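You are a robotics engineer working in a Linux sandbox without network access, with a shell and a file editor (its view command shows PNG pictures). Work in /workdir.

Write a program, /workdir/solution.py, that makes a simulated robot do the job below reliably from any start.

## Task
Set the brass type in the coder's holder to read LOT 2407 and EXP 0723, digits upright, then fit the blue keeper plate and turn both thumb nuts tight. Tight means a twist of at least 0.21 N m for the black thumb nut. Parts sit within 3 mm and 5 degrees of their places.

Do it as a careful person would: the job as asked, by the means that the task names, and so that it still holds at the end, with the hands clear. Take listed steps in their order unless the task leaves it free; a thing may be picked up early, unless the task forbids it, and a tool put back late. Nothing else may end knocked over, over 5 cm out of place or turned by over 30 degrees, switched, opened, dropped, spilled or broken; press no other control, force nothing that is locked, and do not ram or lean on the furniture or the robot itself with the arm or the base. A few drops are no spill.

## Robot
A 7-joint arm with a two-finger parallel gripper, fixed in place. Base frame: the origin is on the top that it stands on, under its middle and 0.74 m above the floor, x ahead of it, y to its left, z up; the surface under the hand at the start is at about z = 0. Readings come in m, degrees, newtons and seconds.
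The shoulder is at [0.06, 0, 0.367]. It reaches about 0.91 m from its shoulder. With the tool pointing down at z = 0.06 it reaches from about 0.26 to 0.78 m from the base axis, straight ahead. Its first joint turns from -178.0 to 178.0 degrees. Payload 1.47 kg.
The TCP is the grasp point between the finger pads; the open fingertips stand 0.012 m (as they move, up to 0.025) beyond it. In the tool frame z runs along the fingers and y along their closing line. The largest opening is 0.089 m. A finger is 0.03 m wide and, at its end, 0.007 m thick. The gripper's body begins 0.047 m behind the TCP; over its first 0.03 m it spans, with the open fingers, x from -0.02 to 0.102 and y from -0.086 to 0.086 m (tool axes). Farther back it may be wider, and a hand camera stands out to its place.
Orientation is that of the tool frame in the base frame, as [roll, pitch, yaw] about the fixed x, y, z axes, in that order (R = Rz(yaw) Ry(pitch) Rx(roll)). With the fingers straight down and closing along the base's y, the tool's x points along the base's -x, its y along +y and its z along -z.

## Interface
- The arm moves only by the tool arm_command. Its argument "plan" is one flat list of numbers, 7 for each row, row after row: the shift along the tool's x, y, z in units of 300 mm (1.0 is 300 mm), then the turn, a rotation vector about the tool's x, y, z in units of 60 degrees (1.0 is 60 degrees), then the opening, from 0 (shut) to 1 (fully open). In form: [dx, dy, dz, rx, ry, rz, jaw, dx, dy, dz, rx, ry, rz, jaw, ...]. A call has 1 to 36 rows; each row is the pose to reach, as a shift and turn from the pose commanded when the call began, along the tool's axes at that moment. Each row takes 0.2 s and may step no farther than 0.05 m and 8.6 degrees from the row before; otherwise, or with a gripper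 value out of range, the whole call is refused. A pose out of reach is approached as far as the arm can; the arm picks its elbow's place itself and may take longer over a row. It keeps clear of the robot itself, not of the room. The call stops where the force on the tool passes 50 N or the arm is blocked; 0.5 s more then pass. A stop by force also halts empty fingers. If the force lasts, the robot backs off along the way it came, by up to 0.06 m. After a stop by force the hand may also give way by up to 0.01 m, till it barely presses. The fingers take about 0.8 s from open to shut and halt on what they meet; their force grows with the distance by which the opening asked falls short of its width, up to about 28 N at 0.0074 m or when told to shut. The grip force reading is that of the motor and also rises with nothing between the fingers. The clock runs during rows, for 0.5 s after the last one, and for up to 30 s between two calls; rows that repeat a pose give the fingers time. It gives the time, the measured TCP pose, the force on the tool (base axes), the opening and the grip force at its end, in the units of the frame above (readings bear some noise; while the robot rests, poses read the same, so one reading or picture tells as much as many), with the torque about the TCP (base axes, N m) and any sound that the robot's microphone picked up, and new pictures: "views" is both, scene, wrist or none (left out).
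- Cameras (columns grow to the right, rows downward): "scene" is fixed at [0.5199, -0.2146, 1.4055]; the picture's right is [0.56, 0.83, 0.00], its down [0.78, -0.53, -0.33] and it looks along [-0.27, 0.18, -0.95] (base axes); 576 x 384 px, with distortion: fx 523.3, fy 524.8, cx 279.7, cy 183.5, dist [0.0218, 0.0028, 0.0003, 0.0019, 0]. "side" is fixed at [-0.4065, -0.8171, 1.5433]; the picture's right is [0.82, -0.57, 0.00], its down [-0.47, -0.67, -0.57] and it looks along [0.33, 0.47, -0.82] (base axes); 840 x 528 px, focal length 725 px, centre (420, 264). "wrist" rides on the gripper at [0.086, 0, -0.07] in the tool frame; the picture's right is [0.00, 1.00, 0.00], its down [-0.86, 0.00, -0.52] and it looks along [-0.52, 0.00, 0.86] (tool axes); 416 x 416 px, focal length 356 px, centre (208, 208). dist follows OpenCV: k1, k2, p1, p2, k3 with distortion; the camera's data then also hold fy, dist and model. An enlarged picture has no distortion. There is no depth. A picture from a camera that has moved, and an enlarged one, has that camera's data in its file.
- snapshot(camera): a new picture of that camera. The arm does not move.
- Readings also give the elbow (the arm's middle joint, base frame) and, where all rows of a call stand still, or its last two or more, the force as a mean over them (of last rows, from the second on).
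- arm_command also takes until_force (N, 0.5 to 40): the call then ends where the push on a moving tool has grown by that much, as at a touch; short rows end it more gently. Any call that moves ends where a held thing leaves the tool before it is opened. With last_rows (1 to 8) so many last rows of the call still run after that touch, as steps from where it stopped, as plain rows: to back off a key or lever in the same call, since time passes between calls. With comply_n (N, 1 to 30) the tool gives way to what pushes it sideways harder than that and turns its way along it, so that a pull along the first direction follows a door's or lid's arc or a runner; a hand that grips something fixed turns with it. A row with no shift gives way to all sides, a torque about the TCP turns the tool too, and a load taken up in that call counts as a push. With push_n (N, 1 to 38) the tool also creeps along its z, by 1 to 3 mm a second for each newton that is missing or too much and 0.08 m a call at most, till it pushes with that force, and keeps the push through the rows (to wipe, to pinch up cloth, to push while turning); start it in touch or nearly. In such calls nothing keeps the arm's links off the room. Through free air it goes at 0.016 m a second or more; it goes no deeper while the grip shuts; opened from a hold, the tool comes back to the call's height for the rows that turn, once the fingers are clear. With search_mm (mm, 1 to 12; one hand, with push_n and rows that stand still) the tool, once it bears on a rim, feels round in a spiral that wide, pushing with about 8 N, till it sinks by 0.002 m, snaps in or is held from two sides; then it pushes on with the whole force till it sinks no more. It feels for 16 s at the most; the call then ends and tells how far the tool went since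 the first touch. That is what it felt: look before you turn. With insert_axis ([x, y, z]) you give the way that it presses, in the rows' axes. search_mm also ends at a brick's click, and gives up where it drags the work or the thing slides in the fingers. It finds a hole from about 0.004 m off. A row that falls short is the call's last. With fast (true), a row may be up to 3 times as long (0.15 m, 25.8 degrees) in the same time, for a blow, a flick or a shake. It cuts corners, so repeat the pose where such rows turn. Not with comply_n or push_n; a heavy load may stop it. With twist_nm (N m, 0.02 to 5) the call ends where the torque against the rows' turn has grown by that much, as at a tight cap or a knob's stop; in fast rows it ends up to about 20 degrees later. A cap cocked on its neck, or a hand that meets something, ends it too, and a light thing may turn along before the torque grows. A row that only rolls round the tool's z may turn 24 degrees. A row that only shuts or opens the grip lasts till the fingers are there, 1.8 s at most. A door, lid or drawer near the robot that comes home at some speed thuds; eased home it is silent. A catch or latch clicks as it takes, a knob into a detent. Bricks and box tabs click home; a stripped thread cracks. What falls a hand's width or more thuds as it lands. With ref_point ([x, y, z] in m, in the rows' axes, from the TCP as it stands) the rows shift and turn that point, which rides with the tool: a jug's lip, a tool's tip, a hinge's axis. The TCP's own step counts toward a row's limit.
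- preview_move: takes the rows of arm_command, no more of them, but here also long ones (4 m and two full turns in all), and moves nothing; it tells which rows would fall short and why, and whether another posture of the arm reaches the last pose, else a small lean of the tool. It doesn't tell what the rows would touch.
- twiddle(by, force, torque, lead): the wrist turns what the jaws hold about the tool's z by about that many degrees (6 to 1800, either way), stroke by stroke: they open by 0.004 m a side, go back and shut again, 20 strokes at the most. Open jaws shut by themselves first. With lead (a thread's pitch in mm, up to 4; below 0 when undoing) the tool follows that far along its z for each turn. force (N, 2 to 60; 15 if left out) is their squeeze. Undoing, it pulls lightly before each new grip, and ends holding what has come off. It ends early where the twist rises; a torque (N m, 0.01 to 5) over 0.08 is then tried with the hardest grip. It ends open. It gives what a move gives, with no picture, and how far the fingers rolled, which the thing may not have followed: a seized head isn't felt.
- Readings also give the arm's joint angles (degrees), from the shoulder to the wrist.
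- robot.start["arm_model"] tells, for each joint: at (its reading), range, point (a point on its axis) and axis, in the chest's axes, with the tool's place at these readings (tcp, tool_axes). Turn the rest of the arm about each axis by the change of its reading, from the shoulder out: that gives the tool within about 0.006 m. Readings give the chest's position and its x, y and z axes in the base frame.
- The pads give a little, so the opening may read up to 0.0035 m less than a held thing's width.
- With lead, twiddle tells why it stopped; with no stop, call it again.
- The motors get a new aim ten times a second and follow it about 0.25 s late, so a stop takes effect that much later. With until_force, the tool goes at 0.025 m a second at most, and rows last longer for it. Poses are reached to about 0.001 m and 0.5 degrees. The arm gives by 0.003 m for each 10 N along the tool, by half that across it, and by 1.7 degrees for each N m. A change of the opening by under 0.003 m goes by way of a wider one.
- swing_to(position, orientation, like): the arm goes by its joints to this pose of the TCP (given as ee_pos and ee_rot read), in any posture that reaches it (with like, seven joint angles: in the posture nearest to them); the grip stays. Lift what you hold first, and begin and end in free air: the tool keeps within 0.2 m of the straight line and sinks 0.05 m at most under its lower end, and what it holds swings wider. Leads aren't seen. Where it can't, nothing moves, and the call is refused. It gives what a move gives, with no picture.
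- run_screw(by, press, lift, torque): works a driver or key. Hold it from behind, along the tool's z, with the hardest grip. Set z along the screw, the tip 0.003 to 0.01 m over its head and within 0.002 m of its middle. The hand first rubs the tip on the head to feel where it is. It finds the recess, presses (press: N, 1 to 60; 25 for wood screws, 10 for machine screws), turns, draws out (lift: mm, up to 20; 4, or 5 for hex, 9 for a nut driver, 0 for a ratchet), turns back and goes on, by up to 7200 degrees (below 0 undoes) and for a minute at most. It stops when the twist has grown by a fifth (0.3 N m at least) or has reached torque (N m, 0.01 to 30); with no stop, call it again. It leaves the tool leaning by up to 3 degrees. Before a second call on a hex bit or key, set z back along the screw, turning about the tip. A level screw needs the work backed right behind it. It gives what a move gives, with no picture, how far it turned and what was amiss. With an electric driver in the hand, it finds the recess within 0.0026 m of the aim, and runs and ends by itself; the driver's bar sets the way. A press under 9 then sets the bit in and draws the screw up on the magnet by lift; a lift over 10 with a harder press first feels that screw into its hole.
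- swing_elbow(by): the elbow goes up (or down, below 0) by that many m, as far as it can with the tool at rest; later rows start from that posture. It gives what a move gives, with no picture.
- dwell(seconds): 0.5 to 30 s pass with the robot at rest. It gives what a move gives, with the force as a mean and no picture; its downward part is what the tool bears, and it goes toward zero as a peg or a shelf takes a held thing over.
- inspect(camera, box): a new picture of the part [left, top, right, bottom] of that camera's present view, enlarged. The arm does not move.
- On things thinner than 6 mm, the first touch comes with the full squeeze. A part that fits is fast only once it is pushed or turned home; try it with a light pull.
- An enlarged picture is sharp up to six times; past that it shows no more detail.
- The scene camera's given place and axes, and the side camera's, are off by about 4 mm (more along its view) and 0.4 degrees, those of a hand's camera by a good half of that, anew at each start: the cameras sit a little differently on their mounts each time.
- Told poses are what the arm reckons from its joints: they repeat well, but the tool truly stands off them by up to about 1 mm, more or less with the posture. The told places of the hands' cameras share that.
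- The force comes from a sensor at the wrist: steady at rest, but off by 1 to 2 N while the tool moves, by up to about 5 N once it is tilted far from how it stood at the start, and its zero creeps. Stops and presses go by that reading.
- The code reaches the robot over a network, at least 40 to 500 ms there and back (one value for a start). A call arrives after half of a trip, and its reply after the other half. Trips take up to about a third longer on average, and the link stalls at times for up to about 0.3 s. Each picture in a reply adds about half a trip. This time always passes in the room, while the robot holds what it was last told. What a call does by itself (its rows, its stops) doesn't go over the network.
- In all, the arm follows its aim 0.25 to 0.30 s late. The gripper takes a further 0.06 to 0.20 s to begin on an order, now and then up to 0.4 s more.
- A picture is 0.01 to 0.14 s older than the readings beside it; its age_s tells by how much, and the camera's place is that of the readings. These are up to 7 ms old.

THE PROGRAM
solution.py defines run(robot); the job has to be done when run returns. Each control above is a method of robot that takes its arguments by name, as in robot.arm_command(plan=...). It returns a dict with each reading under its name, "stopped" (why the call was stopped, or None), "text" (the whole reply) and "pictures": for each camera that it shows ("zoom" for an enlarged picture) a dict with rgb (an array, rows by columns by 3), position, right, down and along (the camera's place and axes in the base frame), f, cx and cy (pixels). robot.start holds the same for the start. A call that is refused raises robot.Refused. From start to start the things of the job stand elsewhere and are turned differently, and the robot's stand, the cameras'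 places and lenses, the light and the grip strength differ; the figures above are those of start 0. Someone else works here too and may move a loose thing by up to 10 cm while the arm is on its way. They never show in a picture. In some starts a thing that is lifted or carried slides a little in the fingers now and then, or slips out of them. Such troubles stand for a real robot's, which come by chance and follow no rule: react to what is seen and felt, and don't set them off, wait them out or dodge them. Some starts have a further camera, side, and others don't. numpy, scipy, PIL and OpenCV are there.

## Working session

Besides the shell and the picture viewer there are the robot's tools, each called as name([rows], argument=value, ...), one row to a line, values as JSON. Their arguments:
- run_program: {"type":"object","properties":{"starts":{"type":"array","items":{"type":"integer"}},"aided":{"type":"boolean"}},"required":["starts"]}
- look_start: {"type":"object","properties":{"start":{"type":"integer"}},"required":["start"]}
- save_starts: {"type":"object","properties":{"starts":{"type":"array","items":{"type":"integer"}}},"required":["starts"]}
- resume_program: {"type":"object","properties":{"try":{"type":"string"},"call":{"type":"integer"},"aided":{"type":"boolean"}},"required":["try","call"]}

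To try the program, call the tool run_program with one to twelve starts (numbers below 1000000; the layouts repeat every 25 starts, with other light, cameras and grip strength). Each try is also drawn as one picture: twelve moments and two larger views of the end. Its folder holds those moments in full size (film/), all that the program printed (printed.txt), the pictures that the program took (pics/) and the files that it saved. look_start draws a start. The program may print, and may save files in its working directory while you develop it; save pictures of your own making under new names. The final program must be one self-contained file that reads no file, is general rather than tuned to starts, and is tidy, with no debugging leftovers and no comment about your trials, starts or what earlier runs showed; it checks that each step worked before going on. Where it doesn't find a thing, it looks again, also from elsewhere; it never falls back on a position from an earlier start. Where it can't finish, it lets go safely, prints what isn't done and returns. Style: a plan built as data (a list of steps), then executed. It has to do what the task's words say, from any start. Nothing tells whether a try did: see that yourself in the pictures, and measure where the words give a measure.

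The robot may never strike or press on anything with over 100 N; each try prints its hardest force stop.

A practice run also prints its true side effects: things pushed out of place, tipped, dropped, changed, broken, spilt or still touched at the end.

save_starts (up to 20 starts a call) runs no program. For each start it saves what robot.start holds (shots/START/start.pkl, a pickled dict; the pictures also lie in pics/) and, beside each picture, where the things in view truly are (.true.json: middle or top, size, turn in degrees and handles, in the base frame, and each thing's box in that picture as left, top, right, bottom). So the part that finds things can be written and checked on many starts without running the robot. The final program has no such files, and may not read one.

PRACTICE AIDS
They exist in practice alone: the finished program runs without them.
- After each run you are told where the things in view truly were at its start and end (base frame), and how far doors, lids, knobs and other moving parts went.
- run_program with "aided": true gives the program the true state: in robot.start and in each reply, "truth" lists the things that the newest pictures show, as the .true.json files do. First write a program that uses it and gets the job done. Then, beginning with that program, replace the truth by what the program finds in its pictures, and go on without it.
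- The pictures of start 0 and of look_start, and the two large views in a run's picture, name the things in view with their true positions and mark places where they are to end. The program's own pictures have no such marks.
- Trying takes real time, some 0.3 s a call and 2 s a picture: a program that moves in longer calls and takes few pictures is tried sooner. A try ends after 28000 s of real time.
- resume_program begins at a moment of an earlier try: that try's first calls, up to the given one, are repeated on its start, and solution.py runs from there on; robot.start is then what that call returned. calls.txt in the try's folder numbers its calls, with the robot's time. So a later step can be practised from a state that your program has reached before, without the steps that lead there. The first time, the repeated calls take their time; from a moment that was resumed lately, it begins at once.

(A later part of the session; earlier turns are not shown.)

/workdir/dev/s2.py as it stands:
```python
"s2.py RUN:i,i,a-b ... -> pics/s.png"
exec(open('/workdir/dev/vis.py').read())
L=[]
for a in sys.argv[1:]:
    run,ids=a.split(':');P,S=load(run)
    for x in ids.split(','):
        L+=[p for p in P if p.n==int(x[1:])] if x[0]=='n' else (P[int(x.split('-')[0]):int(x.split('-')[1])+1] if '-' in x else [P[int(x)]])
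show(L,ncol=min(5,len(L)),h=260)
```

run_program(starts=[111,112,113,114,115,116,117,118,119,120,121,122])

```text
start 111: the program ran to its end; ended at 1169 s after 655 calls; force stops 0; side effects: none; picture: runs/034_start111/film.png
truly, at the start (base frame, m): brass number zero middle [0.163, 0.358, 0.018], turned 87.0 degrees; brass number zero middle [0.418, 0.149, 0.018], turned -86.0 degrees; brass number two middle [0.404, 0.029, 0.018], turned 40.0 degrees; brass number two middle [0.169, 0.086, 0.018], turned -146.0 degrees; brass number three middle [0.402, 0.067, 0.018], turned -3.0 degrees; brass number four middle [0.398, 0.284, 0.018], turned 49.0 degrees; brass number seven middle [0.443, 0.346, 0.018], turned 126.0 degrees; brass number seven middle [0.407, 0.223, 0.018], turned 100.0 degrees; blue keeper plate middle [0.428, -0.332, 0.02], turned 117.0 degrees; black thumb nut middle [0.282, -0.242, 0.01], turned 90.0 degrees; black thumb nut middle [0.117, -0.348, 0.01], turned -1.0 degrees; leaflet middle [0.553, 0.027, 0.133], turned -93.0 degrees; brass number five middle [0.28, 0.166, 0.022], turned -95.0 degrees; brass number one middle [0.332, 0.212, 0.022], turned -86.0 degrees; brass number six middle [0.228, 0.166, 0.022], turned -90.0 degrees; blue type tray middle [0.28, 0.235, 0.007], turned -90.0 degrees
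truly, at the end (base frame, m): brass number zero middle [0.251, -0.023, 0.032], turned -90.0 degrees; brass number zero middle [0.299, -0.059, 0.032], turned -90.0 degrees; brass number two middle [0.299, -0.023, 0.032], turned -90.0 degrees; brass number two middle [0.251, -0.059, 0.032], turned -90.0 degrees; brass number three middle [0.251, -0.077, 0.032], turned -90.0 degrees; brass number four middle [0.299, -0.041, 0.032], turned -90.0 degrees; brass number seven middle [0.251, -0.041, 0.032], turned -90.0 degrees; brass number seven middle [0.299, -0.077, 0.032], turned -90.0 degrees; blue keeper plate middle [0.275, -0.051, 0.05], turned 90.0 degrees; black thumb nut middle [0.275, 0.022, 0.047], turned 17.0 degrees; black thumb nut middle [0.275, -0.122, 0.047], turned -87.0 degrees; leaflet middle [0.553, 0.027, 0.133], turned -93.0 degrees; brass number five middle [0.28, 0.166, 0.022], turned -95.0 degrees; brass number six middle [0.228, 0.166, 0.022], turned -90.0 degrees; brass number eight middle [0.228, 0.212, 0.022], turned -92.0 degrees; brass number one middle [0.332, 0.212, 0.022], turned -86.0 degrees
Setback (tighten the right thumb nut): the nut is not in the fingers
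Done: the holder reads LOT 2407 and EXP 0723, the plate is on and both nuts are tight.
end; real 1153 cpu 61 pics 109

start 112: the program ran to its end; ended at 1119 s after 618 calls; force stops 0; side effects: none; picture: runs/034_start112/film.png
truly, at the start (base frame, m): brass number zero middle [0.521, 0.022, 0.018], turned -98.0 degrees; brass number zero middle [0.653, -0.128, 0.018], turned -168.0 degrees; brass number two middle [0.493, 0.267, 0.018], turned -116.0 degrees; brass number two middle [0.345, 0.254, 0.018], turned 6.0 degrees; brass number three middle [0.191, 0.224, 0.018], turned -7.0 degrees; brass number four middle [0.465, 0.117, 0.018], turned 37.0 degrees; brass number seven middle [0.338, -0.08, 0.018], turned 0.0 degrees; brass number seven middle [0.479, 0.054, 0.018], turned -178.0 degrees; blue keeper plate middle [0.735, -0.231, 0.02], turned -29.0 degrees; black thumb nut middle [0.595, -0.363, 0.01], turned 14.0 degrees; black thumb nut middle [0.621, -0.461, 0.01], turned -107.0 degrees; brass number six middle [0.327, -0.004, 0.022], turned -45.0 degrees; brass number five middle [0.363, 0.033, 0.022], turned -50.0 degrees; brass number eight middle [0.294, 0.028, 0.022], turned -47.0 degrees; brass number one middle [0.368, 0.102, 0.022], turned -41.0 degrees; blue type tray middle [0.315, 0.081, 0.007], turned -45.0 degrees
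truly, at the end (base frame, m): brass number zero middle [0.477, -0.122, 0.032], turned -45.0 degrees; brass number zero middle [0.536, -0.113, 0.032], turned -46.0 degrees; brass number two middle [0.511, -0.088, 0.032], turned -45.0 degrees; brass number two middle [0.502, -0.147, 0.032], turned -45.0 degrees; brass number three middle [0.515, -0.16, 0.032], turned -45.0 degrees; brass number four middle [0.524, -0.1, 0.032], turned -45.0 degrees; brass number seven middle [0.549, -0.126, 0.032], turned -45.0 degrees; brass number seven middle [0.49, -0.134, 0.032], turned -45.0 degrees; blue keeper plate middle [0.513, -0.124, 0.05], turned -45.0 degrees; black thumb nut middle [0.462, -0.073, 0.047], turned -148.0 degrees; black thumb nut middle [0.564, -0.175, 0.047], turned 76.0 degrees; leaflet middle [0.712, 0.069, 0.133], turned -45.0 degrees; brass number five middle [0.363, 0.033, 0.022], turned -50.0 degrees; brass number six middle [0.327, -0.004, 0.022], turned -45.0 degrees; brass number eight middle [0.294, 0.028, 0.022], turned -47.0 degrees; brass number one middle [0.368, 0.102, 0.022], turned -41.0 degrees
Setback (set the 2 in place 1 of LOT): the held thing slipped out of the fingers
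Setback (set the 4 in place 2 of LOT): the held thing slipped out of the fingers
Setback (fit the keeper plate): the held thing slipped out of the fingers
Done: the holder reads LOT 2407 and EXP 0723, the plate is on and both nuts are tight.
end; real 1069 cpu 38 pics 121

start 113: the program ran to its end; ended at 977 s after 588 calls; force stops 0; side effects: none; picture: runs/034_start113/film.png
truly, at the start (base frame, m): brass number zero middle [0.369, 0.54, 0.018], turned -102.0 degrees; brass number zero middle [0.144, 0.462, 0.022], turned 151.0 degrees; brass number two middle [0.238, 0.575, 0.018], turned 67.0 degrees; brass number two middle [0.335, 0.347, 0.018], turned 56.0 degrees; brass number three middle [0.445, 0.598, 0.018], turned 17.0 degrees; brass number four middle [0.244, 0.383, 0.022], turned -105.0 degrees; brass number seven middle [0.12, 0.519, 0.018], turned -104.0 degrees; brass number seven middle [0.378, 0.105, 0.018], turned -132.0 degrees; blue keeper plate middle [0.339, -0.104, 0.02], turned 129.0 degrees; black thumb nut middle [0.358, 0.043, 0.01], turned -147.0 degrees; black thumb nut middle [0.197, -0.16, 0.01], turned 155.0 degrees; brass number one middle [0.223, 0.414, 0.022], turned -54.0 degrees; brass number five middle [0.203, 0.347, 0.022], turned -63.0 degrees; brass number six middle [0.159, 0.319, 0.022], turned -58.0 degrees; blue type tray middle [0.167, 0.406, 0.007], turned -58.0 degrees; brass number eight middle [0.135, 0.358, 0.022], turned -60.0 degrees
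truly, at the end (base frame, m): brass number zero middle [0.251, 0.177, 0.032], turned -90.0 degrees; brass number zero middle [0.299, 0.141, 0.032], turned -90.0 degrees; brass number two middle [0.251, 0.141, 0.032], turned -90.0 degrees; brass number two middle [0.299, 0.177, 0.032], turned -90.0 degrees; brass number three middle [0.251, 0.123, 0.032], turned -90.0 degrees; brass number four middle [0.299, 0.159, 0.032], turned -90.0 degrees; brass number seven middle [0.251, 0.159, 0.032], turned -90.0 degrees; brass number seven middle [0.299, 0.123, 0.032], turned -90.0 degrees; blue keeper plate middle [0.275, 0.149, 0.05], turned -90.0 degrees; black thumb nut middle [0.275, 0.222, 0.047], turned -116.0 degrees; black thumb nut middle [0.275, 0.078, 0.047], turned 130.0 degrees; leaflet middle [0.547, 0.09, 0.133], turned -89.0 degrees; brass number six middle [0.159, 0.319, 0.022], turned -58.0 degrees; brass number five middle [0.203, 0.347, 0.022], turned -63.0 degrees; brass number eight middle [0.135, 0.358, 0.022], turned -60.0 degrees; brass number one middle [0.223, 0.414, 0.022], turned -54.0 degrees
Setback (fit the keeper plate): the plate is not in the fingers
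Done: the holder reads LOT 2407 and EXP 0723, the plate is on and both nuts are tight.
end; real 1035 cpu 36 pics 108

start 114: the program ran to its end; ended at 923 s after 540 calls; force stops 0; side effects: none; picture: runs/034_start114/film.png
truly, at the start (base frame, m): brass number zero middle [0.241, 0.335, 0.018], turned -150.0 degrees; brass number zero middle [0.339, 0.223, 0.018], turned -48.0 degrees; brass number two middle [0.477, 0.093, 0.018], turned -156.0 degrees; brass number two middle [0.155, 0.448, 0.018], turned 108.0 degrees; brass number three middle [0.376, 0.192, 0.018], turned 30.0 degrees; brass number four middle [0.352, 0.163, 0.018], turned -48.0 degrees; brass number seven middle [0.257, 0.19, 0.018], turned -1.0 degrees; brass number seven middle [0.237, 0.42, 0.018], turned -172.0 degrees; blue keeper plate middle [0.627, -0.176, 0.02], turned -131.0 degrees; black thumb nut middle [0.522, -0.044, 0.01], turned 99.0 degrees; black thumb nut middle [0.368, -0.117, 0.01], turned -20.0 degrees; leaflet middle [0.532, 0.25, 0.133], turned -43.0 degrees
truly, at the end (base frame, m): brass number zero middle [0.3, 0.055, 0.032], turned -45.0 degrees; brass number zero middle [0.359, 0.064, 0.032], turned -45.0 degrees; brass number two middle [0.334, 0.089, 0.032], turned -45.0 degrees; brass number two middle [0.325, 0.03, 0.032], turned -45.0 degrees; brass number three middle [0.338, 0.017, 0.032], turned -45.0 degrees; brass number four middle [0.347, 0.076, 0.032], turned -45.0 degrees; brass number seven middle [0.372, 0.051, 0.032], turned -45.0 degrees; brass number seven middle [0.313, 0.042, 0.032], turned -46.0 degrees; blue keeper plate middle [0.336, 0.053, 0.05], turned -45.0 degrees; black thumb nut middle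 [0.387, 0.002, 0.047], turned -162.0 degrees; black thumb nut middle [0.285, 0.104, 0.047], turned -64.0 degrees; leaflet middle [0.532, 0.25, 0.133], turned -43.0 degrees; brass number five middle [0.187, 0.209, 0.022], turned -50.0 degrees; brass number six middle [0.15, 0.173, 0.022], turned -45.0 degrees; brass number eight middle [0.117, 0.205, 0.022], turned -47.0 degrees; brass number one middle [0.191, 0.279, 0.022], turned -41.0 degrees
Setback (set the 3 in place 4 of EXP): the held thing slipped out of the fingers
Done: the holder reads LOT 2407 and EXP 0723, the plate is on and both nuts are tight.
end; real 919 cpu 27 pics 103

start 115: the program ran to its end; ended at 900 s after 575 calls; force stops 0; side effects: none; picture: runs/034_start115/film.png
truly, at the start (base frame, m): brass number zero middle [0.147, 0.46, 0.018], turned 117.0 degrees; brass number zero middle [0.486, 0.346, 0.018], turned -173.0 degrees; brass number two middle [0.53, 0.343, 0.018], turned 123.0 degrees; brass number two middle [0.353, 0.298, 0.018], turned 28.0 degrees; brass number three middle [0.44, 0.34, 0.018], turned 98.0 degrees; brass number four middle [0.032, 0.251, 0.018], turned 76.0 degrees; brass number seven middle [0.301, 0.254, 0.018], turned -83.0 degrees; brass number seven middle [0.299, 0.111, 0.022], turned 21.0 degrees; blue keeper plate middle [0.792, 0.301, 0.02], turned 117.0 degrees; black thumb nut middle [0.668, 0.315, 0.01], turned -158.0 degrees; black thumb nut middle [0.722, 0.104, 0.01], turned 97.0 degrees; leaflet middle [0.484, 0.502, 0.133], turned 1.0 degrees; brass number one middle [0.273, 0.151, 0.022], turned 22.0 degrees; brass number five middle [0.333, 0.115, 0.022], turned 13.0 degrees; blue type tray middle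 [0.267, 0.094, 0.007], turned 18.0 degrees; brass number six middle [0.349, 0.066, 0.022], turned 18.0 degrees
truly, at the end (base frame, m): brass number zero middle [0.473, 0.201, 0.032], turned 0.0 degrees; brass number zero middle [0.509, 0.249, 0.032], turned 0.0 degrees; brass number two middle [0.473, 0.249, 0.032], turned 0.0 degrees; brass number two middle [0.509, 0.201, 0.032], turned 0.0 degrees; brass number three middle [0.527, 0.201, 0.032], turned 0.0 degrees; brass number four middle [0.491, 0.249, 0.032], turned 0.0 degrees; brass number seven middle [0.527, 0.249, 0.032], turned 0.0 degrees; brass number seven middle [0.491, 0.201, 0.032], turned -1.0 degrees; blue keeper plate middle [0.5, 0.225, 0.05], turned 0.0 degrees; black thumb nut middle [0.428, 0.225, 0.047], turned -19.0 degrees; black thumb nut middle [0.572, 0.225, 0.047], turned -165.0 degrees; leaflet middle [0.484, 0.502, 0.133], turned 1.0 degrees; brass number five middle [0.333, 0.115, 0.022], turned 13.0 degrees; brass number six middle [0.349, 0.066, 0.022], turned 18.0 degrees; brass number one middle [0.273, 0.151, 0.022], turned 22.0 degrees; brass number eight middle [0.305, 0.052, 0.022], turned 17.0 degrees
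Setback (fit the keeper plate): there is no clear way for the arm
Done: the holder reads LOT 2407 and EXP 0723, the plate is on and both nuts are tight.
end; real 910 cpu 34 pics 98

start 116: the program ran to its end; ended at 992 s after 613 calls; force stops 0; side effects: none; picture: runs/034_start116/film.png
truly, at the start (base frame, m): brass number zero middle [0.22, 0.135, 0.01], turned -125.0 degrees; brass number zero middle [0.195, 0.182, 0.018], turned 28.0 degrees; brass number two middle [0.647, -0.14, 0.018], turned -52.0 degrees; brass number two middle [0.4, 0.006, 0.022], turned -13.0 degrees; brass number three middle [0.435, 0.143, 0.018], turned -39.0 degrees; brass number four middle [0.529, -0.015, 0.018], turned 50.0 degrees; brass number seven middle [0.325, 0.24, 0.018], turned 16.0 degrees; brass number seven middle [0.488, -0.035, 0.018], turned -30.0 degrees; blue keeper plate middle [0.734, -0.418, 0.02], turned -32.0 degrees; black thumb nut middle [0.454, -0.309, 0.01], turned 169.0 degrees; black thumb nut middle [0.382, -0.331, 0.01], turned 32.0 degrees; leaflet middle [0.679, 0.043, 0.133], turned -48.0 degrees; brass number one middle [0.368, 0.031, 0.022], turned -41.0 degrees; blue type tray middle [0.315, 0.011, 0.007], turned -45.0 degrees; brass number five middle [0.363, -0.038, 0.022], turned -50.0 degrees; brass number eight middle [0.294, -0.042, 0.022], turned -47.0 degrees
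truly, at the end (base frame, m): brass number zero middle [0.477, -0.192, 0.032], turned -45.0 degrees; brass number zero middle [0.536, -0.184, 0.032], turned -45.0 degrees; brass number two middle [0.511, -0.159, 0.032], turned -45.0 degrees; brass number two middle [0.502, -0.218, 0.032], turned -45.0 degrees; brass number three middle [0.515, -0.23, 0.032], turned -45.0 degrees; brass number four middle [0.523, -0.171, 0.032], turned -45.0 degrees; brass number seven middle [0.489, -0.205, 0.032], turned -46.0 degrees; brass number seven middle [0.549, -0.196, 0.032], turned -45.0 degrees; blue keeper plate middle [0.514, -0.195, 0.05], turned 135.0 degrees; black thumb nut middle [0.462, -0.143, 0.047], turned 105.0 degrees; black thumb nut middle [0.564, -0.245, 0.047], turned -32.0 degrees; leaflet middle [0.679, 0.043, 0.133], turned -48.0 degrees; brass number five middle [0.363, -0.038, 0.022], turned -50.0 degrees; brass number six middle [0.327, -0.075, 0.022], turned -45.0 degrees; brass number eight middle [0.294, -0.042, 0.022], turned -47.0 degrees; brass number one middle [0.368, 0.031, 0.022], turned -41.0 degrees
Done: the holder reads LOT 2407 and EXP 0723, the plate is on and both nuts are tight.
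end; real 975 cpu 50 pics 117

start 117: the program ran to its end; ended at 1101 s after 629 calls; force stops 0; side effects: none; picture: runs/034_start117/film.png
truly, at the start (base frame, m): brass number zero middle [0.414, 0.236, 0.018], turned -1.0 degrees; brass number zero middle [0.292, 0.613, 0.018], turned 137.0 degrees; brass number two middle [0.367, 0.148, 0.018], turned 71.0 degrees; brass number two middle [0.176, 0.342, 0.018], turned 117.0 degrees; brass number three middle [0.191, 0.448, 0.022], turned 61.0 degrees; brass number four middle [0.326, 0.435, 0.018], turned -101.0 degrees; brass number seven middle [0.373, 0.667, 0.018], turned 143.0 degrees; brass number seven middle [0.313, 0.555, 0.018], turned -33.0 degrees; blue keeper plate middle [0.352, -0.14, 0.02], turned 15.0 degrees; black thumb nut middle [0.35, 0.105, 0.011], turned -95.0 degrees; black thumb nut middle [0.289, 0.034, 0.01], turned -147.0 degrees; leaflet middle [0.553, 0.265, 0.133], turned -85.0 degrees
truly, at the end (base frame, m): brass number zero middle [0.299, 0.241, 0.032], turned -91.0 degrees; brass number zero middle [0.251, 0.277, 0.032], turned -90.0 degrees; brass number two middle [0.251, 0.241, 0.032], turned -90.0 degrees; brass number two middle [0.299, 0.277, 0.032], turned -90.0 degrees; brass number three middle [0.251, 0.223, 0.032], turned -90.0 degrees; brass number four middle [0.299, 0.259, 0.032], turned -90.0 degrees; brass number seven middle [0.299, 0.223, 0.032], turned -90.0 degrees; brass number seven middle [0.251, 0.259, 0.032], turned -90.0 degrees; blue keeper plate middle [0.276, 0.249, 0.05], turned 90.0 degrees; black thumb nut middle [0.275, 0.322, 0.047], turned -4.0 degrees; black thumb nut middle [0.275, 0.178,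 0.047], turned -104.0 degrees; leaflet middle [0.553, 0.265, 0.133], turned -85.0 degrees; brass number five middle [0.133, 0.484, 0.022], turned -111.0 degrees; brass number one middle [0.196, 0.514, 0.022], turned -102.0 degrees; brass number six middle [0.083, 0.499, 0.022], turned -106.0 degrees; blue type tray middle [0.153, 0.551, 0.007], turned -106.0 degrees
Setback (tighten the right thumb nut): the nut is not in the fingers
Done: the holder reads LOT 2407 and EXP 0723, the plate is on and both nuts are tight.
end; real 1098 cpu 57 pics 121

start 118: the program ran to its end; ended at 922 s after 562 calls; force stops 0; side effects: none; picture: runs/034_start118/film.png
truly, at the start (base frame, m): brass number zero middle [0.365, 0.091, 0.018], turned -77.0 degrees; brass number zero middle [0.433, 0.167, 0.018], turned -104.0 degrees; brass number two middle [0.434, 0.081, 0.018], turned 172.0 degrees; brass number two middle [0.346, 0.239, 0.018], turned -77.0 degrees; brass number three middle [0.34, 0.01, 0.018], turned 27.0 degrees; brass number four middle [0.16, 0.247, 0.018], turned -75.0 degrees; brass number seven middle [0.341, -0.102, 0.018], turned 21.0 degrees; brass number seven middle [0.387, 0.135, 0.018], turned -167.0 degrees; blue keeper plate middle [0.019, -0.324, 0.02], turned 164.0 degrees; black thumb nut middle [0.282, -0.35, 0.011], turned 162.0 degrees; black thumb nut middle [0.093, -0.445, 0.01], turned -14.0 degrees; leaflet middle [0.491, -0.174, 0.133], turned -94.0 degrees
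truly, at the end (base frame, m): brass number zero middle [0.249, -0.209, 0.032], turned -90.0 degrees; brass number zero middle [0.201, -0.173, 0.032], turned -90.0 degrees; brass number two middle [0.249, -0.173, 0.032], turned -90.0 degrees; brass number two middle [0.201, -0.209, 0.032], turned -90.0 degrees; brass number three middle [0.201, -0.227, 0.032], turned -90.0 degrees; brass number four middle [0.249, -0.191, 0.032], turned -90.0 degrees; brass number seven middle [0.249, -0.227, 0.032], turned -90.0 degrees; brass number seven middle [0.201, -0.191, 0.032], turned -90.0 degrees; blue keeper plate middle [0.226, -0.2, 0.05], turned -90.0 degrees; black thumb nut middle [0.225, -0.128, 0.047], turned 47.0 degrees; black thumb nut middle [0.225, -0.272, 0.047], turned -63.0 degrees; leaflet middle [0.491, -0.174, 0.133], turned -94.0 degrees; brass number five middle [0.23, 0.016, 0.022], turned -95.0 degrees; brass number six middle [0.178, 0.016, 0.022], turned -90.0 degrees; brass number eight middle [0.178, 0.062, 0.022], turned -92.0 degrees; brass number one middle [0.282, 0.062, 0.022], turned -86.0 degrees
Done: the holder reads LOT 2407 and EXP 0723, the plate is on and both nuts are tight.
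end; real 934 cpu 46 pics 104

start 119: the program ran to its end; ended at 1017 s after 540 calls; force stops 0; side effects: none; picture: runs/034_start119/film.png
truly, at the start (base frame, m): brass number zero middle [0.25, 0.34, 0.018], turned 87.0 degrees; brass number zero middle [0.23, 0.077, 0.018], turned -107.0 degrees; brass number two middle [0.412, 0.146, 0.018], turned 121.0 degrees; brass number two middle [0.328, 0.106, 0.022], turned 130.0 degrees; brass number three middle [0.386, -0.03, 0.018], turned 148.0 degrees; brass number four middle [0.238, 0.245, 0.022], turned -137.0 degrees; brass number seven middle [0.3, 0.063, 0.018], turned -143.0 degrees; brass number seven middle [0.391, 0.044, 0.018], turned -152.0 degrees; blue keeper plate middle [0.378, -0.41, 0.02], turned 76.0 degrees; black thumb nut middle [0.399, -0.139, 0.01], turned 38.0 degrees; black thumb nut middle [0.136, -0.363, 0.01], turned -27.0 degrees; leaflet middle [0.568, -0.085, 0.133], turned -91.0 degrees
truly, at the end (base frame, m): brass number zero middle [0.251, -0.073, 0.032], turned -90.0 degrees; brass number zero middle [0.299, -0.109, 0.032], turned -90.0 degrees; brass number two middle [0.251, -0.109, 0.032], turned -90.0 degrees; brass number two middle [0.299, -0.073, 0.032], turned -90.0 degrees; brass number three middle [0.251, -0.127, 0.032], turned -90.0 degrees; brass number four middle [0.299, -0.091, 0.032], turned -90.0 degrees; brass number seven middle [0.299, -0.127, 0.032], turned -90.0 degrees; brass number seven middle [0.251, -0.091, 0.032], turned -90.0 degrees; blue keeper plate middle [0.275, -0.101, 0.05], turned 90.0 degrees; black thumb nut middle [0.275, -0.028, 0.047], turned -134.0 degrees; black thumb nut middle [0.275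, -0.172, 0.047], turned 64.0 degrees; leaflet middle [0.568, -0.085, 0.133], turned -91.0 degrees; brass number five middle [0.271, 0.124, 0.022], turned -98.0 degrees; brass number six middle [0.219, 0.126, 0.022], turned -93.0 degrees; brass number one middle [0.325, 0.167, 0.022], turned -89.0 degrees; brass number eight middle [0.221, 0.172, 0.022], turned -95.0 degrees
Setback (set the 4 in place 2 of LOT): the held thing slipped out of the fingers
Done: the holder reads LOT 2407 and EXP 0723, the plate is on and both nuts are tight.
end; real 1037 cpu 41 pics 101

start 120: the program ran to its end; ended at 1138 s after 588 calls; force stops 0; side effects: none; picture: runs/034_start120/film.png
truly, at the start (base frame, m): brass number zero middle [0.736, 0.172, 0.018], turned 152.0 degrees; brass number zero middle [0.619, 0.081, 0.018], turned 171.0 degrees; brass number two middle [0.576, 0.41, 0.018], turned 17.0 degrees; brass number two middle [0.516, -0.013, 0.018], turned 13.0 degrees; brass number three middle [0.58, 0.004, 0.018], turned 46.0 degrees; brass number four middle [0.652, 0.051, 0.018], turned -65.0 degrees; brass number seven middle [0.659, 0.369, 0.022], turned 140.0 degrees; brass number seven middle [0.819, 0.281, 0.018], turned 119.0 degrees; blue keeper plate middle [0.18, -0.277, 0.02], turned 114.0 degrees; black thumb nut middle [0.277, -0.201, 0.01], turned -89.0 degrees; black thumb nut middle [0.254, -0.062, 0.01], turned -126.0 degrees; brass number six middle [0.561, 0.239, 0.022], turned -135.0 degrees
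truly, at the end (base frame, m): brass number zero middle [0.444, 0.089, 0.032], turned -135.0 degrees; brass number zero middle [0.452, 0.03, 0.032], turned -135.0 degrees; brass number two middle [0.419, 0.063, 0.032], turned -135.0 degrees; brass number two middle [0.478, 0.055, 0.032], turned -135.0 degrees; brass number three middle [0.406, 0.051, 0.032], turned -135.0 degrees; brass number four middle [0.465, 0.042, 0.032], turned -136.0 degrees; brass number seven middle [0.431, 0.076, 0.032], turned -135.0 degrees; brass number seven middle [0.44, 0.017, 0.032], turned -135.0 degrees; blue keeper plate middle [0.442, 0.052, 0.05], turned 45.0 degrees; black thumb nut middle [0.391, 0.002, 0.047], turned -11.0 degrees; black thumb nut middle [0.493, 0.104, 0.047], turned -26.0 degrees; leaflet middle [0.653, -0.13, 0.133], turned -136.0 degrees; brass number five middle [0.598, 0.202, 0.022], turned -140.0 degrees; brass number six middle [0.561, 0.239, 0.022], turned -135.0 degrees; brass number eight middle [0.594, 0.272, 0.022], turned -137.0 degrees; brass number one middle [0.668, 0.198, 0.022], turned -131.0 degrees
Done: the holder reads LOT 2407 and EXP 0723, the plate is on and both nuts are tight.
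end; real 1082 cpu 37 pics 111

start 121: the program ran to its end; ended at 1226 s after 675 calls; force stops 0; side effects: none; picture: runs/034_start121/film.png
truly, at the start (base frame, m): brass number zero middle [0.601, 0.453, 0.018], turned -116.0 degrees; brass number zero middle [0.48, 0.176, 0.018], turned -94.0 degrees; brass number two middle [0.782, 0.237, 0.018], turned -144.0 degrees; brass number two middle [0.734, 0.309, 0.018], turned 108.0 degrees; brass number three middle [0.34, 0.264, 0.018], turned 113.0 degrees; brass number four middle [0.628, 0.392, 0.018], turned -26.0 degrees; brass number seven middle [0.547, 0.053, 0.018], turned 146.0 degrees; brass number seven middle [0.586, 0.269, 0.022], turned -162.0 degrees; blue keeper plate middle [0.136, -0.166, 0.02], turned 55.0 degrees; black thumb nut middle [0.418, -0.035, 0.01], turned 97.0 degrees; black thumb nut middle [0.276, 0.079, 0.01], turned -161.0 degrees; brass number six middle [0.491, 0.239, 0.022], turned -135.0 degrees; brass number eight middle [0.523, 0.272, 0.022], turned -137.0 degrees; brass number five middle [0.528, 0.202, 0.022], turned -140.0 degrees
truly, at the end (base frame, m): brass number zero middle [0.373, 0.089, 0.032], turned -135.0 degrees; brass number zero middle [0.381, 0.03, 0.032], turned -135.0 degrees; brass number two middle [0.348, 0.063, 0.032], turned -135.0 degrees; brass number two middle [0.407, 0.055, 0.032], turned -135.0 degrees; brass number three middle [0.335, 0.051, 0.032], turned -135.0 degrees; brass number four middle [0.394, 0.042, 0.032], turned -135.0 degrees; brass number seven middle [0.369, 0.017, 0.032], turned -135.0 degrees; brass number seven middle [0.36, 0.076, 0.032], turned -135.0 degrees; blue keeper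 plate middle [0.371, 0.052, 0.05], turned 45.0 degrees; black thumb nut middle [0.422, 0.104, 0.047], turned 164.0 degrees; black thumb nut middle [0.32, 0.002, 0.047], turned 16.0 degrees; leaflet middle [0.594, -0.111, 0.133], turned -134.0 degrees; brass number five middle [0.528, 0.202, 0.022], turned -140.0 degrees; brass number six middle [0.491, 0.239, 0.022], turned -135.0 degrees; brass number eight middle [0.523, 0.272, 0.022], turned -137.0 degrees; brass number one middle [0.597, 0.198, 0.022], turned -131.0 degrees
Setback (set the 2 in place 3 of EXP): the type is not in the fingers
Done: the holder reads LOT 2407 and EXP 0723, the plate is on and both nuts are tight.
end; real 1196 cpu 70 pics 135

start 122: the program ran to its end; ended at 1059 s after 588 calls; force stops 0; side effects: none; picture: runs/034_start122/film.png
truly, at the start (base frame, m): brass number zero middle [0.433, 0.702, 0.018], turned 99.0 degrees; brass number zero middle [0.192, 0.672, 0.018], turned -110.0 degrees; brass number two middle [0.151, 0.536, 0.022], turned -123.0 degrees; brass number two middle [0.34, 0.514, 0.018], turned 113.0 degrees; brass number three middle [0.52, 0.585, 0.018], turned 138.0 degrees; brass number four middle [0.395, 0.327, 0.018], turned -33.0 degrees; brass number seven middle [0.196, 0.502, 0.022], turned 178.0 degrees; brass number seven middle [0.383, 0.444, 0.018], turned 21.0 degrees; blue keeper plate middle [0.33, -0.109, 0.02], turned -127.0 degrees; black thumb nut middle [0.301, 0.072, 0.01], turned -180.0 degrees; black thumb nut middle [0.397, 0.275, 0.01], turned 126.0 degrees; leaflet middle [0.555, 0.247, 0.133], turned -86.0 degrees
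truly, at the end (base frame, m): brass number zero middle [0.251, 0.277, 0.032], turned -90.0 degrees; brass number zero middle [0.299, 0.241, 0.032], turned -90.0 degrees; brass number two middle [0.251, 0.241, 0.032], turned -90.0 degrees; brass number two middle [0.299, 0.277, 0.032], turned -89.0 degrees; brass number three middle [0.251, 0.223, 0.032], turned -90.0 degrees; brass number four middle [0.299, 0.259, 0.032], turned -90.0 degrees; brass number seven middle [0.251, 0.259, 0.032], turned -90.0 degrees; brass number seven middle [0.299, 0.223, 0.032], turned -90.0 degrees; blue keeper plate middle [0.275, 0.249, 0.05], turned 90.0 degrees; black thumb nut middle [0.275, 0.178, 0.047], turned 126.0 degrees; black thumb nut middle [0.275, 0.322, 0.047], turned -103.0 degrees; leaflet middle [0.555, 0.247, 0.133], turned -86.0 degrees; brass number five middle [0.182, 0.451, 0.022], turned -108.0 degrees; brass number one middle [0.243, 0.484, 0.022], turned -99.0 degrees; brass number six middle [0.131, 0.462, 0.022], turned -103.0 degrees; brass number eight middle [0.142, 0.507, 0.022], turned -104.0 degrees
Done: the holder reads LOT 2407 and EXP 0723, the plate is on and both nuts are tight.
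end; real 1085 cpu 37 pics 110
```

View /workdir/runs/034_start111/film.png

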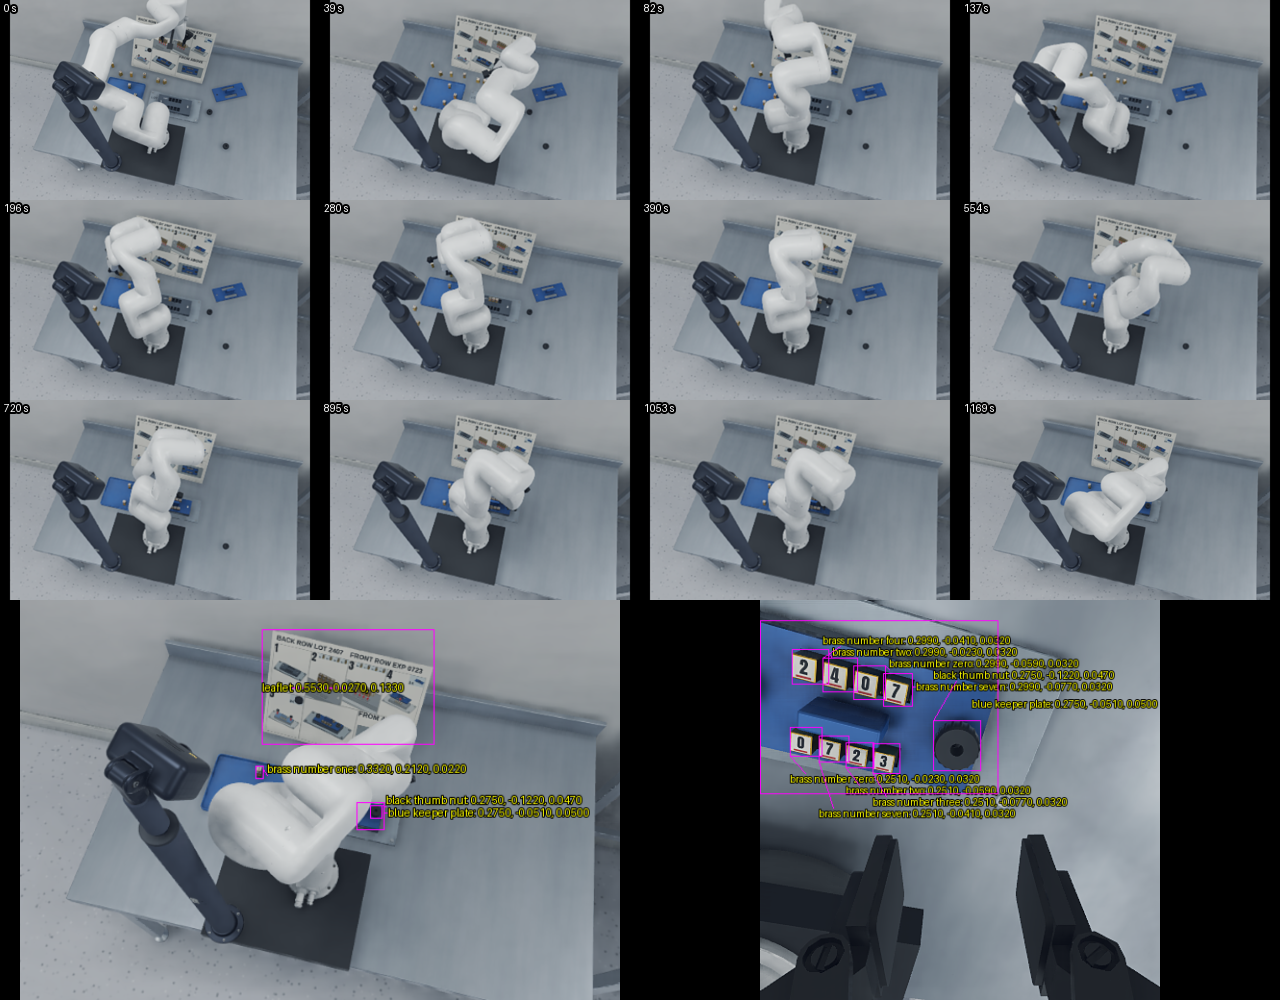

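```bash
cd /workdir; for s in 111 113 115 117 121; do echo "--- $s"; grep -B7 -A8 "Setback" runs/034_start$s/trace.txt | cut -c1-210; done; grep -h wrench runs/034_*/trace.txt | awk '{printf "%s ", $4}'
```

```text
--- 111
771s #455   stroke True [0.05, 0.06, 0.05] [-2.0, 4.2, 5.9] [275.5  21.6  69.5] [-21.  18.  41. 156. 129. -15. -22.]
785s #460   stroke True [-0.1, -0.27, 0.08] [-2.5, 5.2, 0.3] [275.7  22.5  69.2] [-24.  19.  44. 156. 126. -16. -19.]
796s #466   stroke False [-0.37, 0.03, -0.06] [-1.4, 2.3, 1.3] [275.3  21.5  68.9] [ -44.   28.   66.  161.  104.  -26. -101.]
818s #484   wrench 0.49 zero 0.04 [-0.15, -0.03, 0.53] 27.5
822s #487   measure nut None [-0.3  0.1 -0. ] r[ 0.3 -0.2  0. ] pic 95
822s #487 == tighten the right thumb nut
829s #492 confirm nut None None [ 0.1  1.2 -0.1] r[ 0. -0. -0.]
836s #497 >> Setback (tighten the right thumb nut): the nut is not in the fingers
866s #511 study nut [ 159.7 -318.    18. ] [('n', None, array([ 160.5, -318.4,    7.9]), [-0.0, -0.0, 1.0])] pic 103
866s #511 review [ 117.2 -349.1   18. ] [('n', None, 0)]
873s #515 confirm nut None None [-0.  -0.  -0.1] r[ 0. -0.  0.]
881s #520 took nut None True (180, '', 'awk', np.int64(0)) w 0.0293 q5 0
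885s #522   measure nut None [-0.9 -0.6 -0.1] r[0.2 0.5 0. ] pic 106
895s #529   pressed [-1.  -0.3  6.7] r[ 0.2  0.2 -0.3] F [-3.3, -0.4, 1.4] [-0.13, -0.04, 0.03] q5 -2
899s #530   stroke True [-0.05, -0.02, 0.07] [0.2, 3.2, -1.7] [ 275.4 -122.6   75.6] [-11.   3. -17. 172.   5.   6. 138.]
905s #533   measure nut None [-1.  -0.7 -0.3] r[-0.   1.2  0. ] pic 107
--- 113
350s #255   measure type 0 [-0.2  0.   0.1] r[-0.1 -0.9 -0.2] pic 80
350s #256   measure type 7 [-0.1  0.3 -1. ] r[ 0.1 -0.7 -0.1] pic 81
350s #257   measure type 2 [-0.2  0.6 -1.1] r[ 0.  -0.7 -0.1] pic 82
350s #258   measure type 3 [ 0.1  0.  -1.4] r[ 0.  -0.9  0. ] pic 83
350s #258 == fit the keeper plate
358s #260 swing off by 11 [-20.  -3.  -0. 164.   0.  19.  30.] [ -9.  -3. -11. 164.  -2.  19.  32.]
358s #262 confirm plate None None [0.4 0.4 0.3] r[-0.2 -0.  -0.1]
364s #266 >> Setback (fit the keeper plate): the plate is not in the fingers
372s #273 review [ 338.9 -103.4   18. ] [('n', None, 0), ('p', None, 0)]
378s #277 confirm plate None None [0.2 0.  0.4] r[-0.5 -0.3 -0.2]
387s #283 took plate None True (180, '', 'awk', np.int64(0)) w 0.012 q5 -1
390s #286   measure plate None [-0.8 -0.2  0.3] r[ 0.  -0.1  0. ] pic 91
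398s #290   pressed [ 0.   0.4 -0.6] r[ 0.   0.  -0.1] F [0.1, 0.0, -2.7] [0.0, 0.01, 0.0] q5 -1
402s #294   measure plate None [ 0.6 -0.1  0.9] r[ 0.8 -1.   0. ] pic 92
402s #294 == tighten the left thumb nut
407s #298 confirm nut None None [-0.6 -0.5  0.1] r[ 0. -0. -0.]
--- 115
302s #242   measure type 0 [-0.8  0.3 -0.4] r[-0.   1.6 -0.3] pic 76
302s #243   measure type 7 [ 1.   0.2 -0.8] r[ 0.  -1.4 -1. ] pic 77
302s #244   measure type 2 [0.1 0.3 1. ] r[-0. -0.  0.] pic 78
302s #245   measure type 3 [-0.6  0.3  1. ] r[0.  0.6 0.2] pic 79
302s #245 == fit the keeper plate
313s #250 confirm plate None None [-0.5 -5.1 -0.1] r[ 0.4  0.  -0.8]
323s #259 took plate None True (160, 'aside', 'awk', np.int64(0)) w 0.048 q5 32
323s #259 >> Setback (fit the keeper plate): there is no clear way for the arm
351s #272 review [133.7 418.7  18. ] [('p', None, 0)]
355s #276 confirm plate None None [-0.9  0.4 -0.2] r[ 0.3 -0.  -0.2]
364s #284 took plate None True (180, '', 'awk', np.int64(0)) w 0.0121 q5 -1
368s #287   measure plate None [-0.2 -0.2  0.7] r[-0.4  0.1  0.1] pic 86
374s #290   pressed [-0.5 -0.7 -0.4] r[-0.1 -0.   0.2] F [-0.8, -0.4, 2.5] [0.0, 0.12, 0.06] q5 -2
378s #294   measure plate None [-0.4 -0.3  0.3] r[ 0.2 -0.6  0. ] pic 87
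378s #294 == tighten the left thumb nut
386s #299 confirm nut None None [-0.9 -1.1  0. ] r[-0. -0.  0.]
--- 117
687s #418   stroke True [0.17, 0.1, 0.0] [1.3, 5.5, -0.5] [275.3 323.2  68.1] [ 74.  20. -14. 145.  19.  16. 132.]
703s #427   stroke True [0.26, -0.2, 0.03] [-0.3, 3.7, -0.2] [275.1 322.9  67.9] [ 75.  21. -15. 145.  18.  16. 133.]
714s #433   stroke False [0.09, -0.07, -0.13] [-1.1, 0.8, -0.3] [273.8 321.3  69.4] [ 48.  19.   7. 145.  -8.  16.  39.]
726s #443   wrench 0.34 zero 0.0 [0.15, -0.07, 0.34] 22.0
729s #446   measure nut None [ 0.9  1.1 -0.6] r[ 0.3 -0.2  0. ] pic 99
729s #446 == tighten the right thumb nut
740s #450 confirm nut None None [ 0.5  1.3 -0.3] r[ 0. -0. -0.]
746s #454 >> Setback (tighten the right thumb nut): the nut is not in the fingers
762s #464 study nut [250.4  73.5  18. ] [('n', None, array([250.3,  73. ,   7.5]), [0.0, 0.0, 1.0])] pic 106
762s #464 review [289.   33.9  18. ] [('n', None, 0)]
774s #468 confirm nut None None [0.  0.  0.1] r[-0.  0. -0.]
783s #474 took nut None True (170, 'aside', 'awk', np.int64(0)) w 0.0289 q5 -24
816s #492 study nut [375.6  56.6  18. ] [('n', None, array([375.8,  56.9,   7.8]), [-0.0, -0.0, 1.0])] pic 115
816s #492 review [375.2  55.7  18. ] [('n', None, 0)]
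822s #496 confirm nut None None [-0.4  0.7 -0.2] r[-0. -0.  0.]
832s #502 took nut None True (180, '', 'awk', np.int64(0)) w 0.03 q5 0
--- 121
333s #209 took type 7 True (180, '', 'awk', np.int64(0)) w 0.0139 q5 -24
341s #212   holder [-0.  -0.7  0.2] r[-0. -0.  0.]
341s #213   measure type 7 [ 0.4 -0.  -0.5] r[-0.  -0.1  0.1] pic 70
353s #220   pressed [-0.3 -0.5 -0.8] r[-0.1 -0.1  0.1] F [0.0, -0.4, 0.1] [0.04, -0.02, 0.02] q5 -3
357s #224   measure type 7 [-0.2 -0.9 -0.3] r[-0.2  0.1  0.3] pic 71
357s #224 == set the 2 in place 3 of EXP
365s #230 confirm type 2 2 [ 1.1 -0.3  0. ] r[ 0.  0. -0.]
374s #235 >> Setback (set the 2 in place 3 of EXP): the type is not in the fingers
375s #236 RAISED the held thing slipped out of the fingers swing_to [ 16.  69.   1.  47.   3.  55. -21.] [772.2 229.4 114.5] y36.0 l170.2 [18. 50.  0. 54.  1. 54. -2.] [791.8 239.4 298.7]
375s #236 review [781.6 236.1  18. ] []
393s #248 study type [762.6 218.9  18. ] [('t', None, array([763.4, 219.3,   7. ]), [-1.0, 0.0, 0.0])] pic 79
393s #248 review [781.6 236.1  18. ] [('t', None, 90)]
405s #253 confirm type None None [ 0.  -1.2  0.4] r[-2.  0.  0.]
416s #260 took type None True (140, 'aside', 'awk', np.int64(0)) w 0.0139 q5 5
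436s #276 review [439.2 318.1  18. ] [('t', '5', 0), ('t', '6', 0), ('t', '3', 0), ('t', '8', 0), ('t', '2', 0)]
449s #281 confirm type 2 2 [ 0.  -0.7  0. ] r[0.  0.  0.2]
0.49 0.44 0.39 0.39 0.34 0.36 0.39 0.36 0.36 0.41 0.39 0.37 0.34 0.39 0.55 0.36 0.45 0.39 0.34 0.43 0.4 0.36 0.37 0.36 
```

```bash
cd /workdir; sed -n '490,500p' runs/034_start111/calls.txt | cut -c1-260; echo; sed -n '448,457p' runs/034_start117/calls.txt | cut -c1-260; echo; sed -n '260,268p' runs/034_start113/calls.txt | cut -c1-260; echo; sed -n '229,238p' runs/034_start121/calls.txt | cut -c1-260; python3 -W ignore dev/s2.py 034_start111:96-103 034_start117:100-106
```

```text
490 843.6 s arm_command
491 844.0 s snapshot
492 844.3 s snapshot
493 844.9 s inspect
494 848.9 s swing_to
495 849.0 s inspect
496 855.8 s swing_to
497 859.8 s swing_to
498 860.0 s inspect
499 866.1 s swing_to
500 866.4 s inspect

448 739.6 s swing_to
449 739.8 s inspect
450 740.3 s snapshot
451 741.6 s arm_command
452 743.0 s arm_command
453 744.9 s arm_command
454 746.4 s arm_command
455 747.8 s arm_command
456 749.5 s arm_command
457 753.0 s swing_to

260 357.7 s swing_to
261 357.9 s snapshot
262 358.1 s snapshot
263 359.2 s arm_command
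264 360.3 s arm_command
265 362.4 s arm_command
266 363.9 s arm_command
267 365.1 s arm_command
268 366.8 s arm_command

229 365.6 s inspect
230 366.2 s snapshot
231 367.5 s arm_command
232 369.0 s arm_command
233 371.0 s arm_command
234 372.4 s arm_command
235 374.3 s arm_command
236 375.4 s swing_to
237 377.0 s swing_to
238 378.8 s arm_command
```

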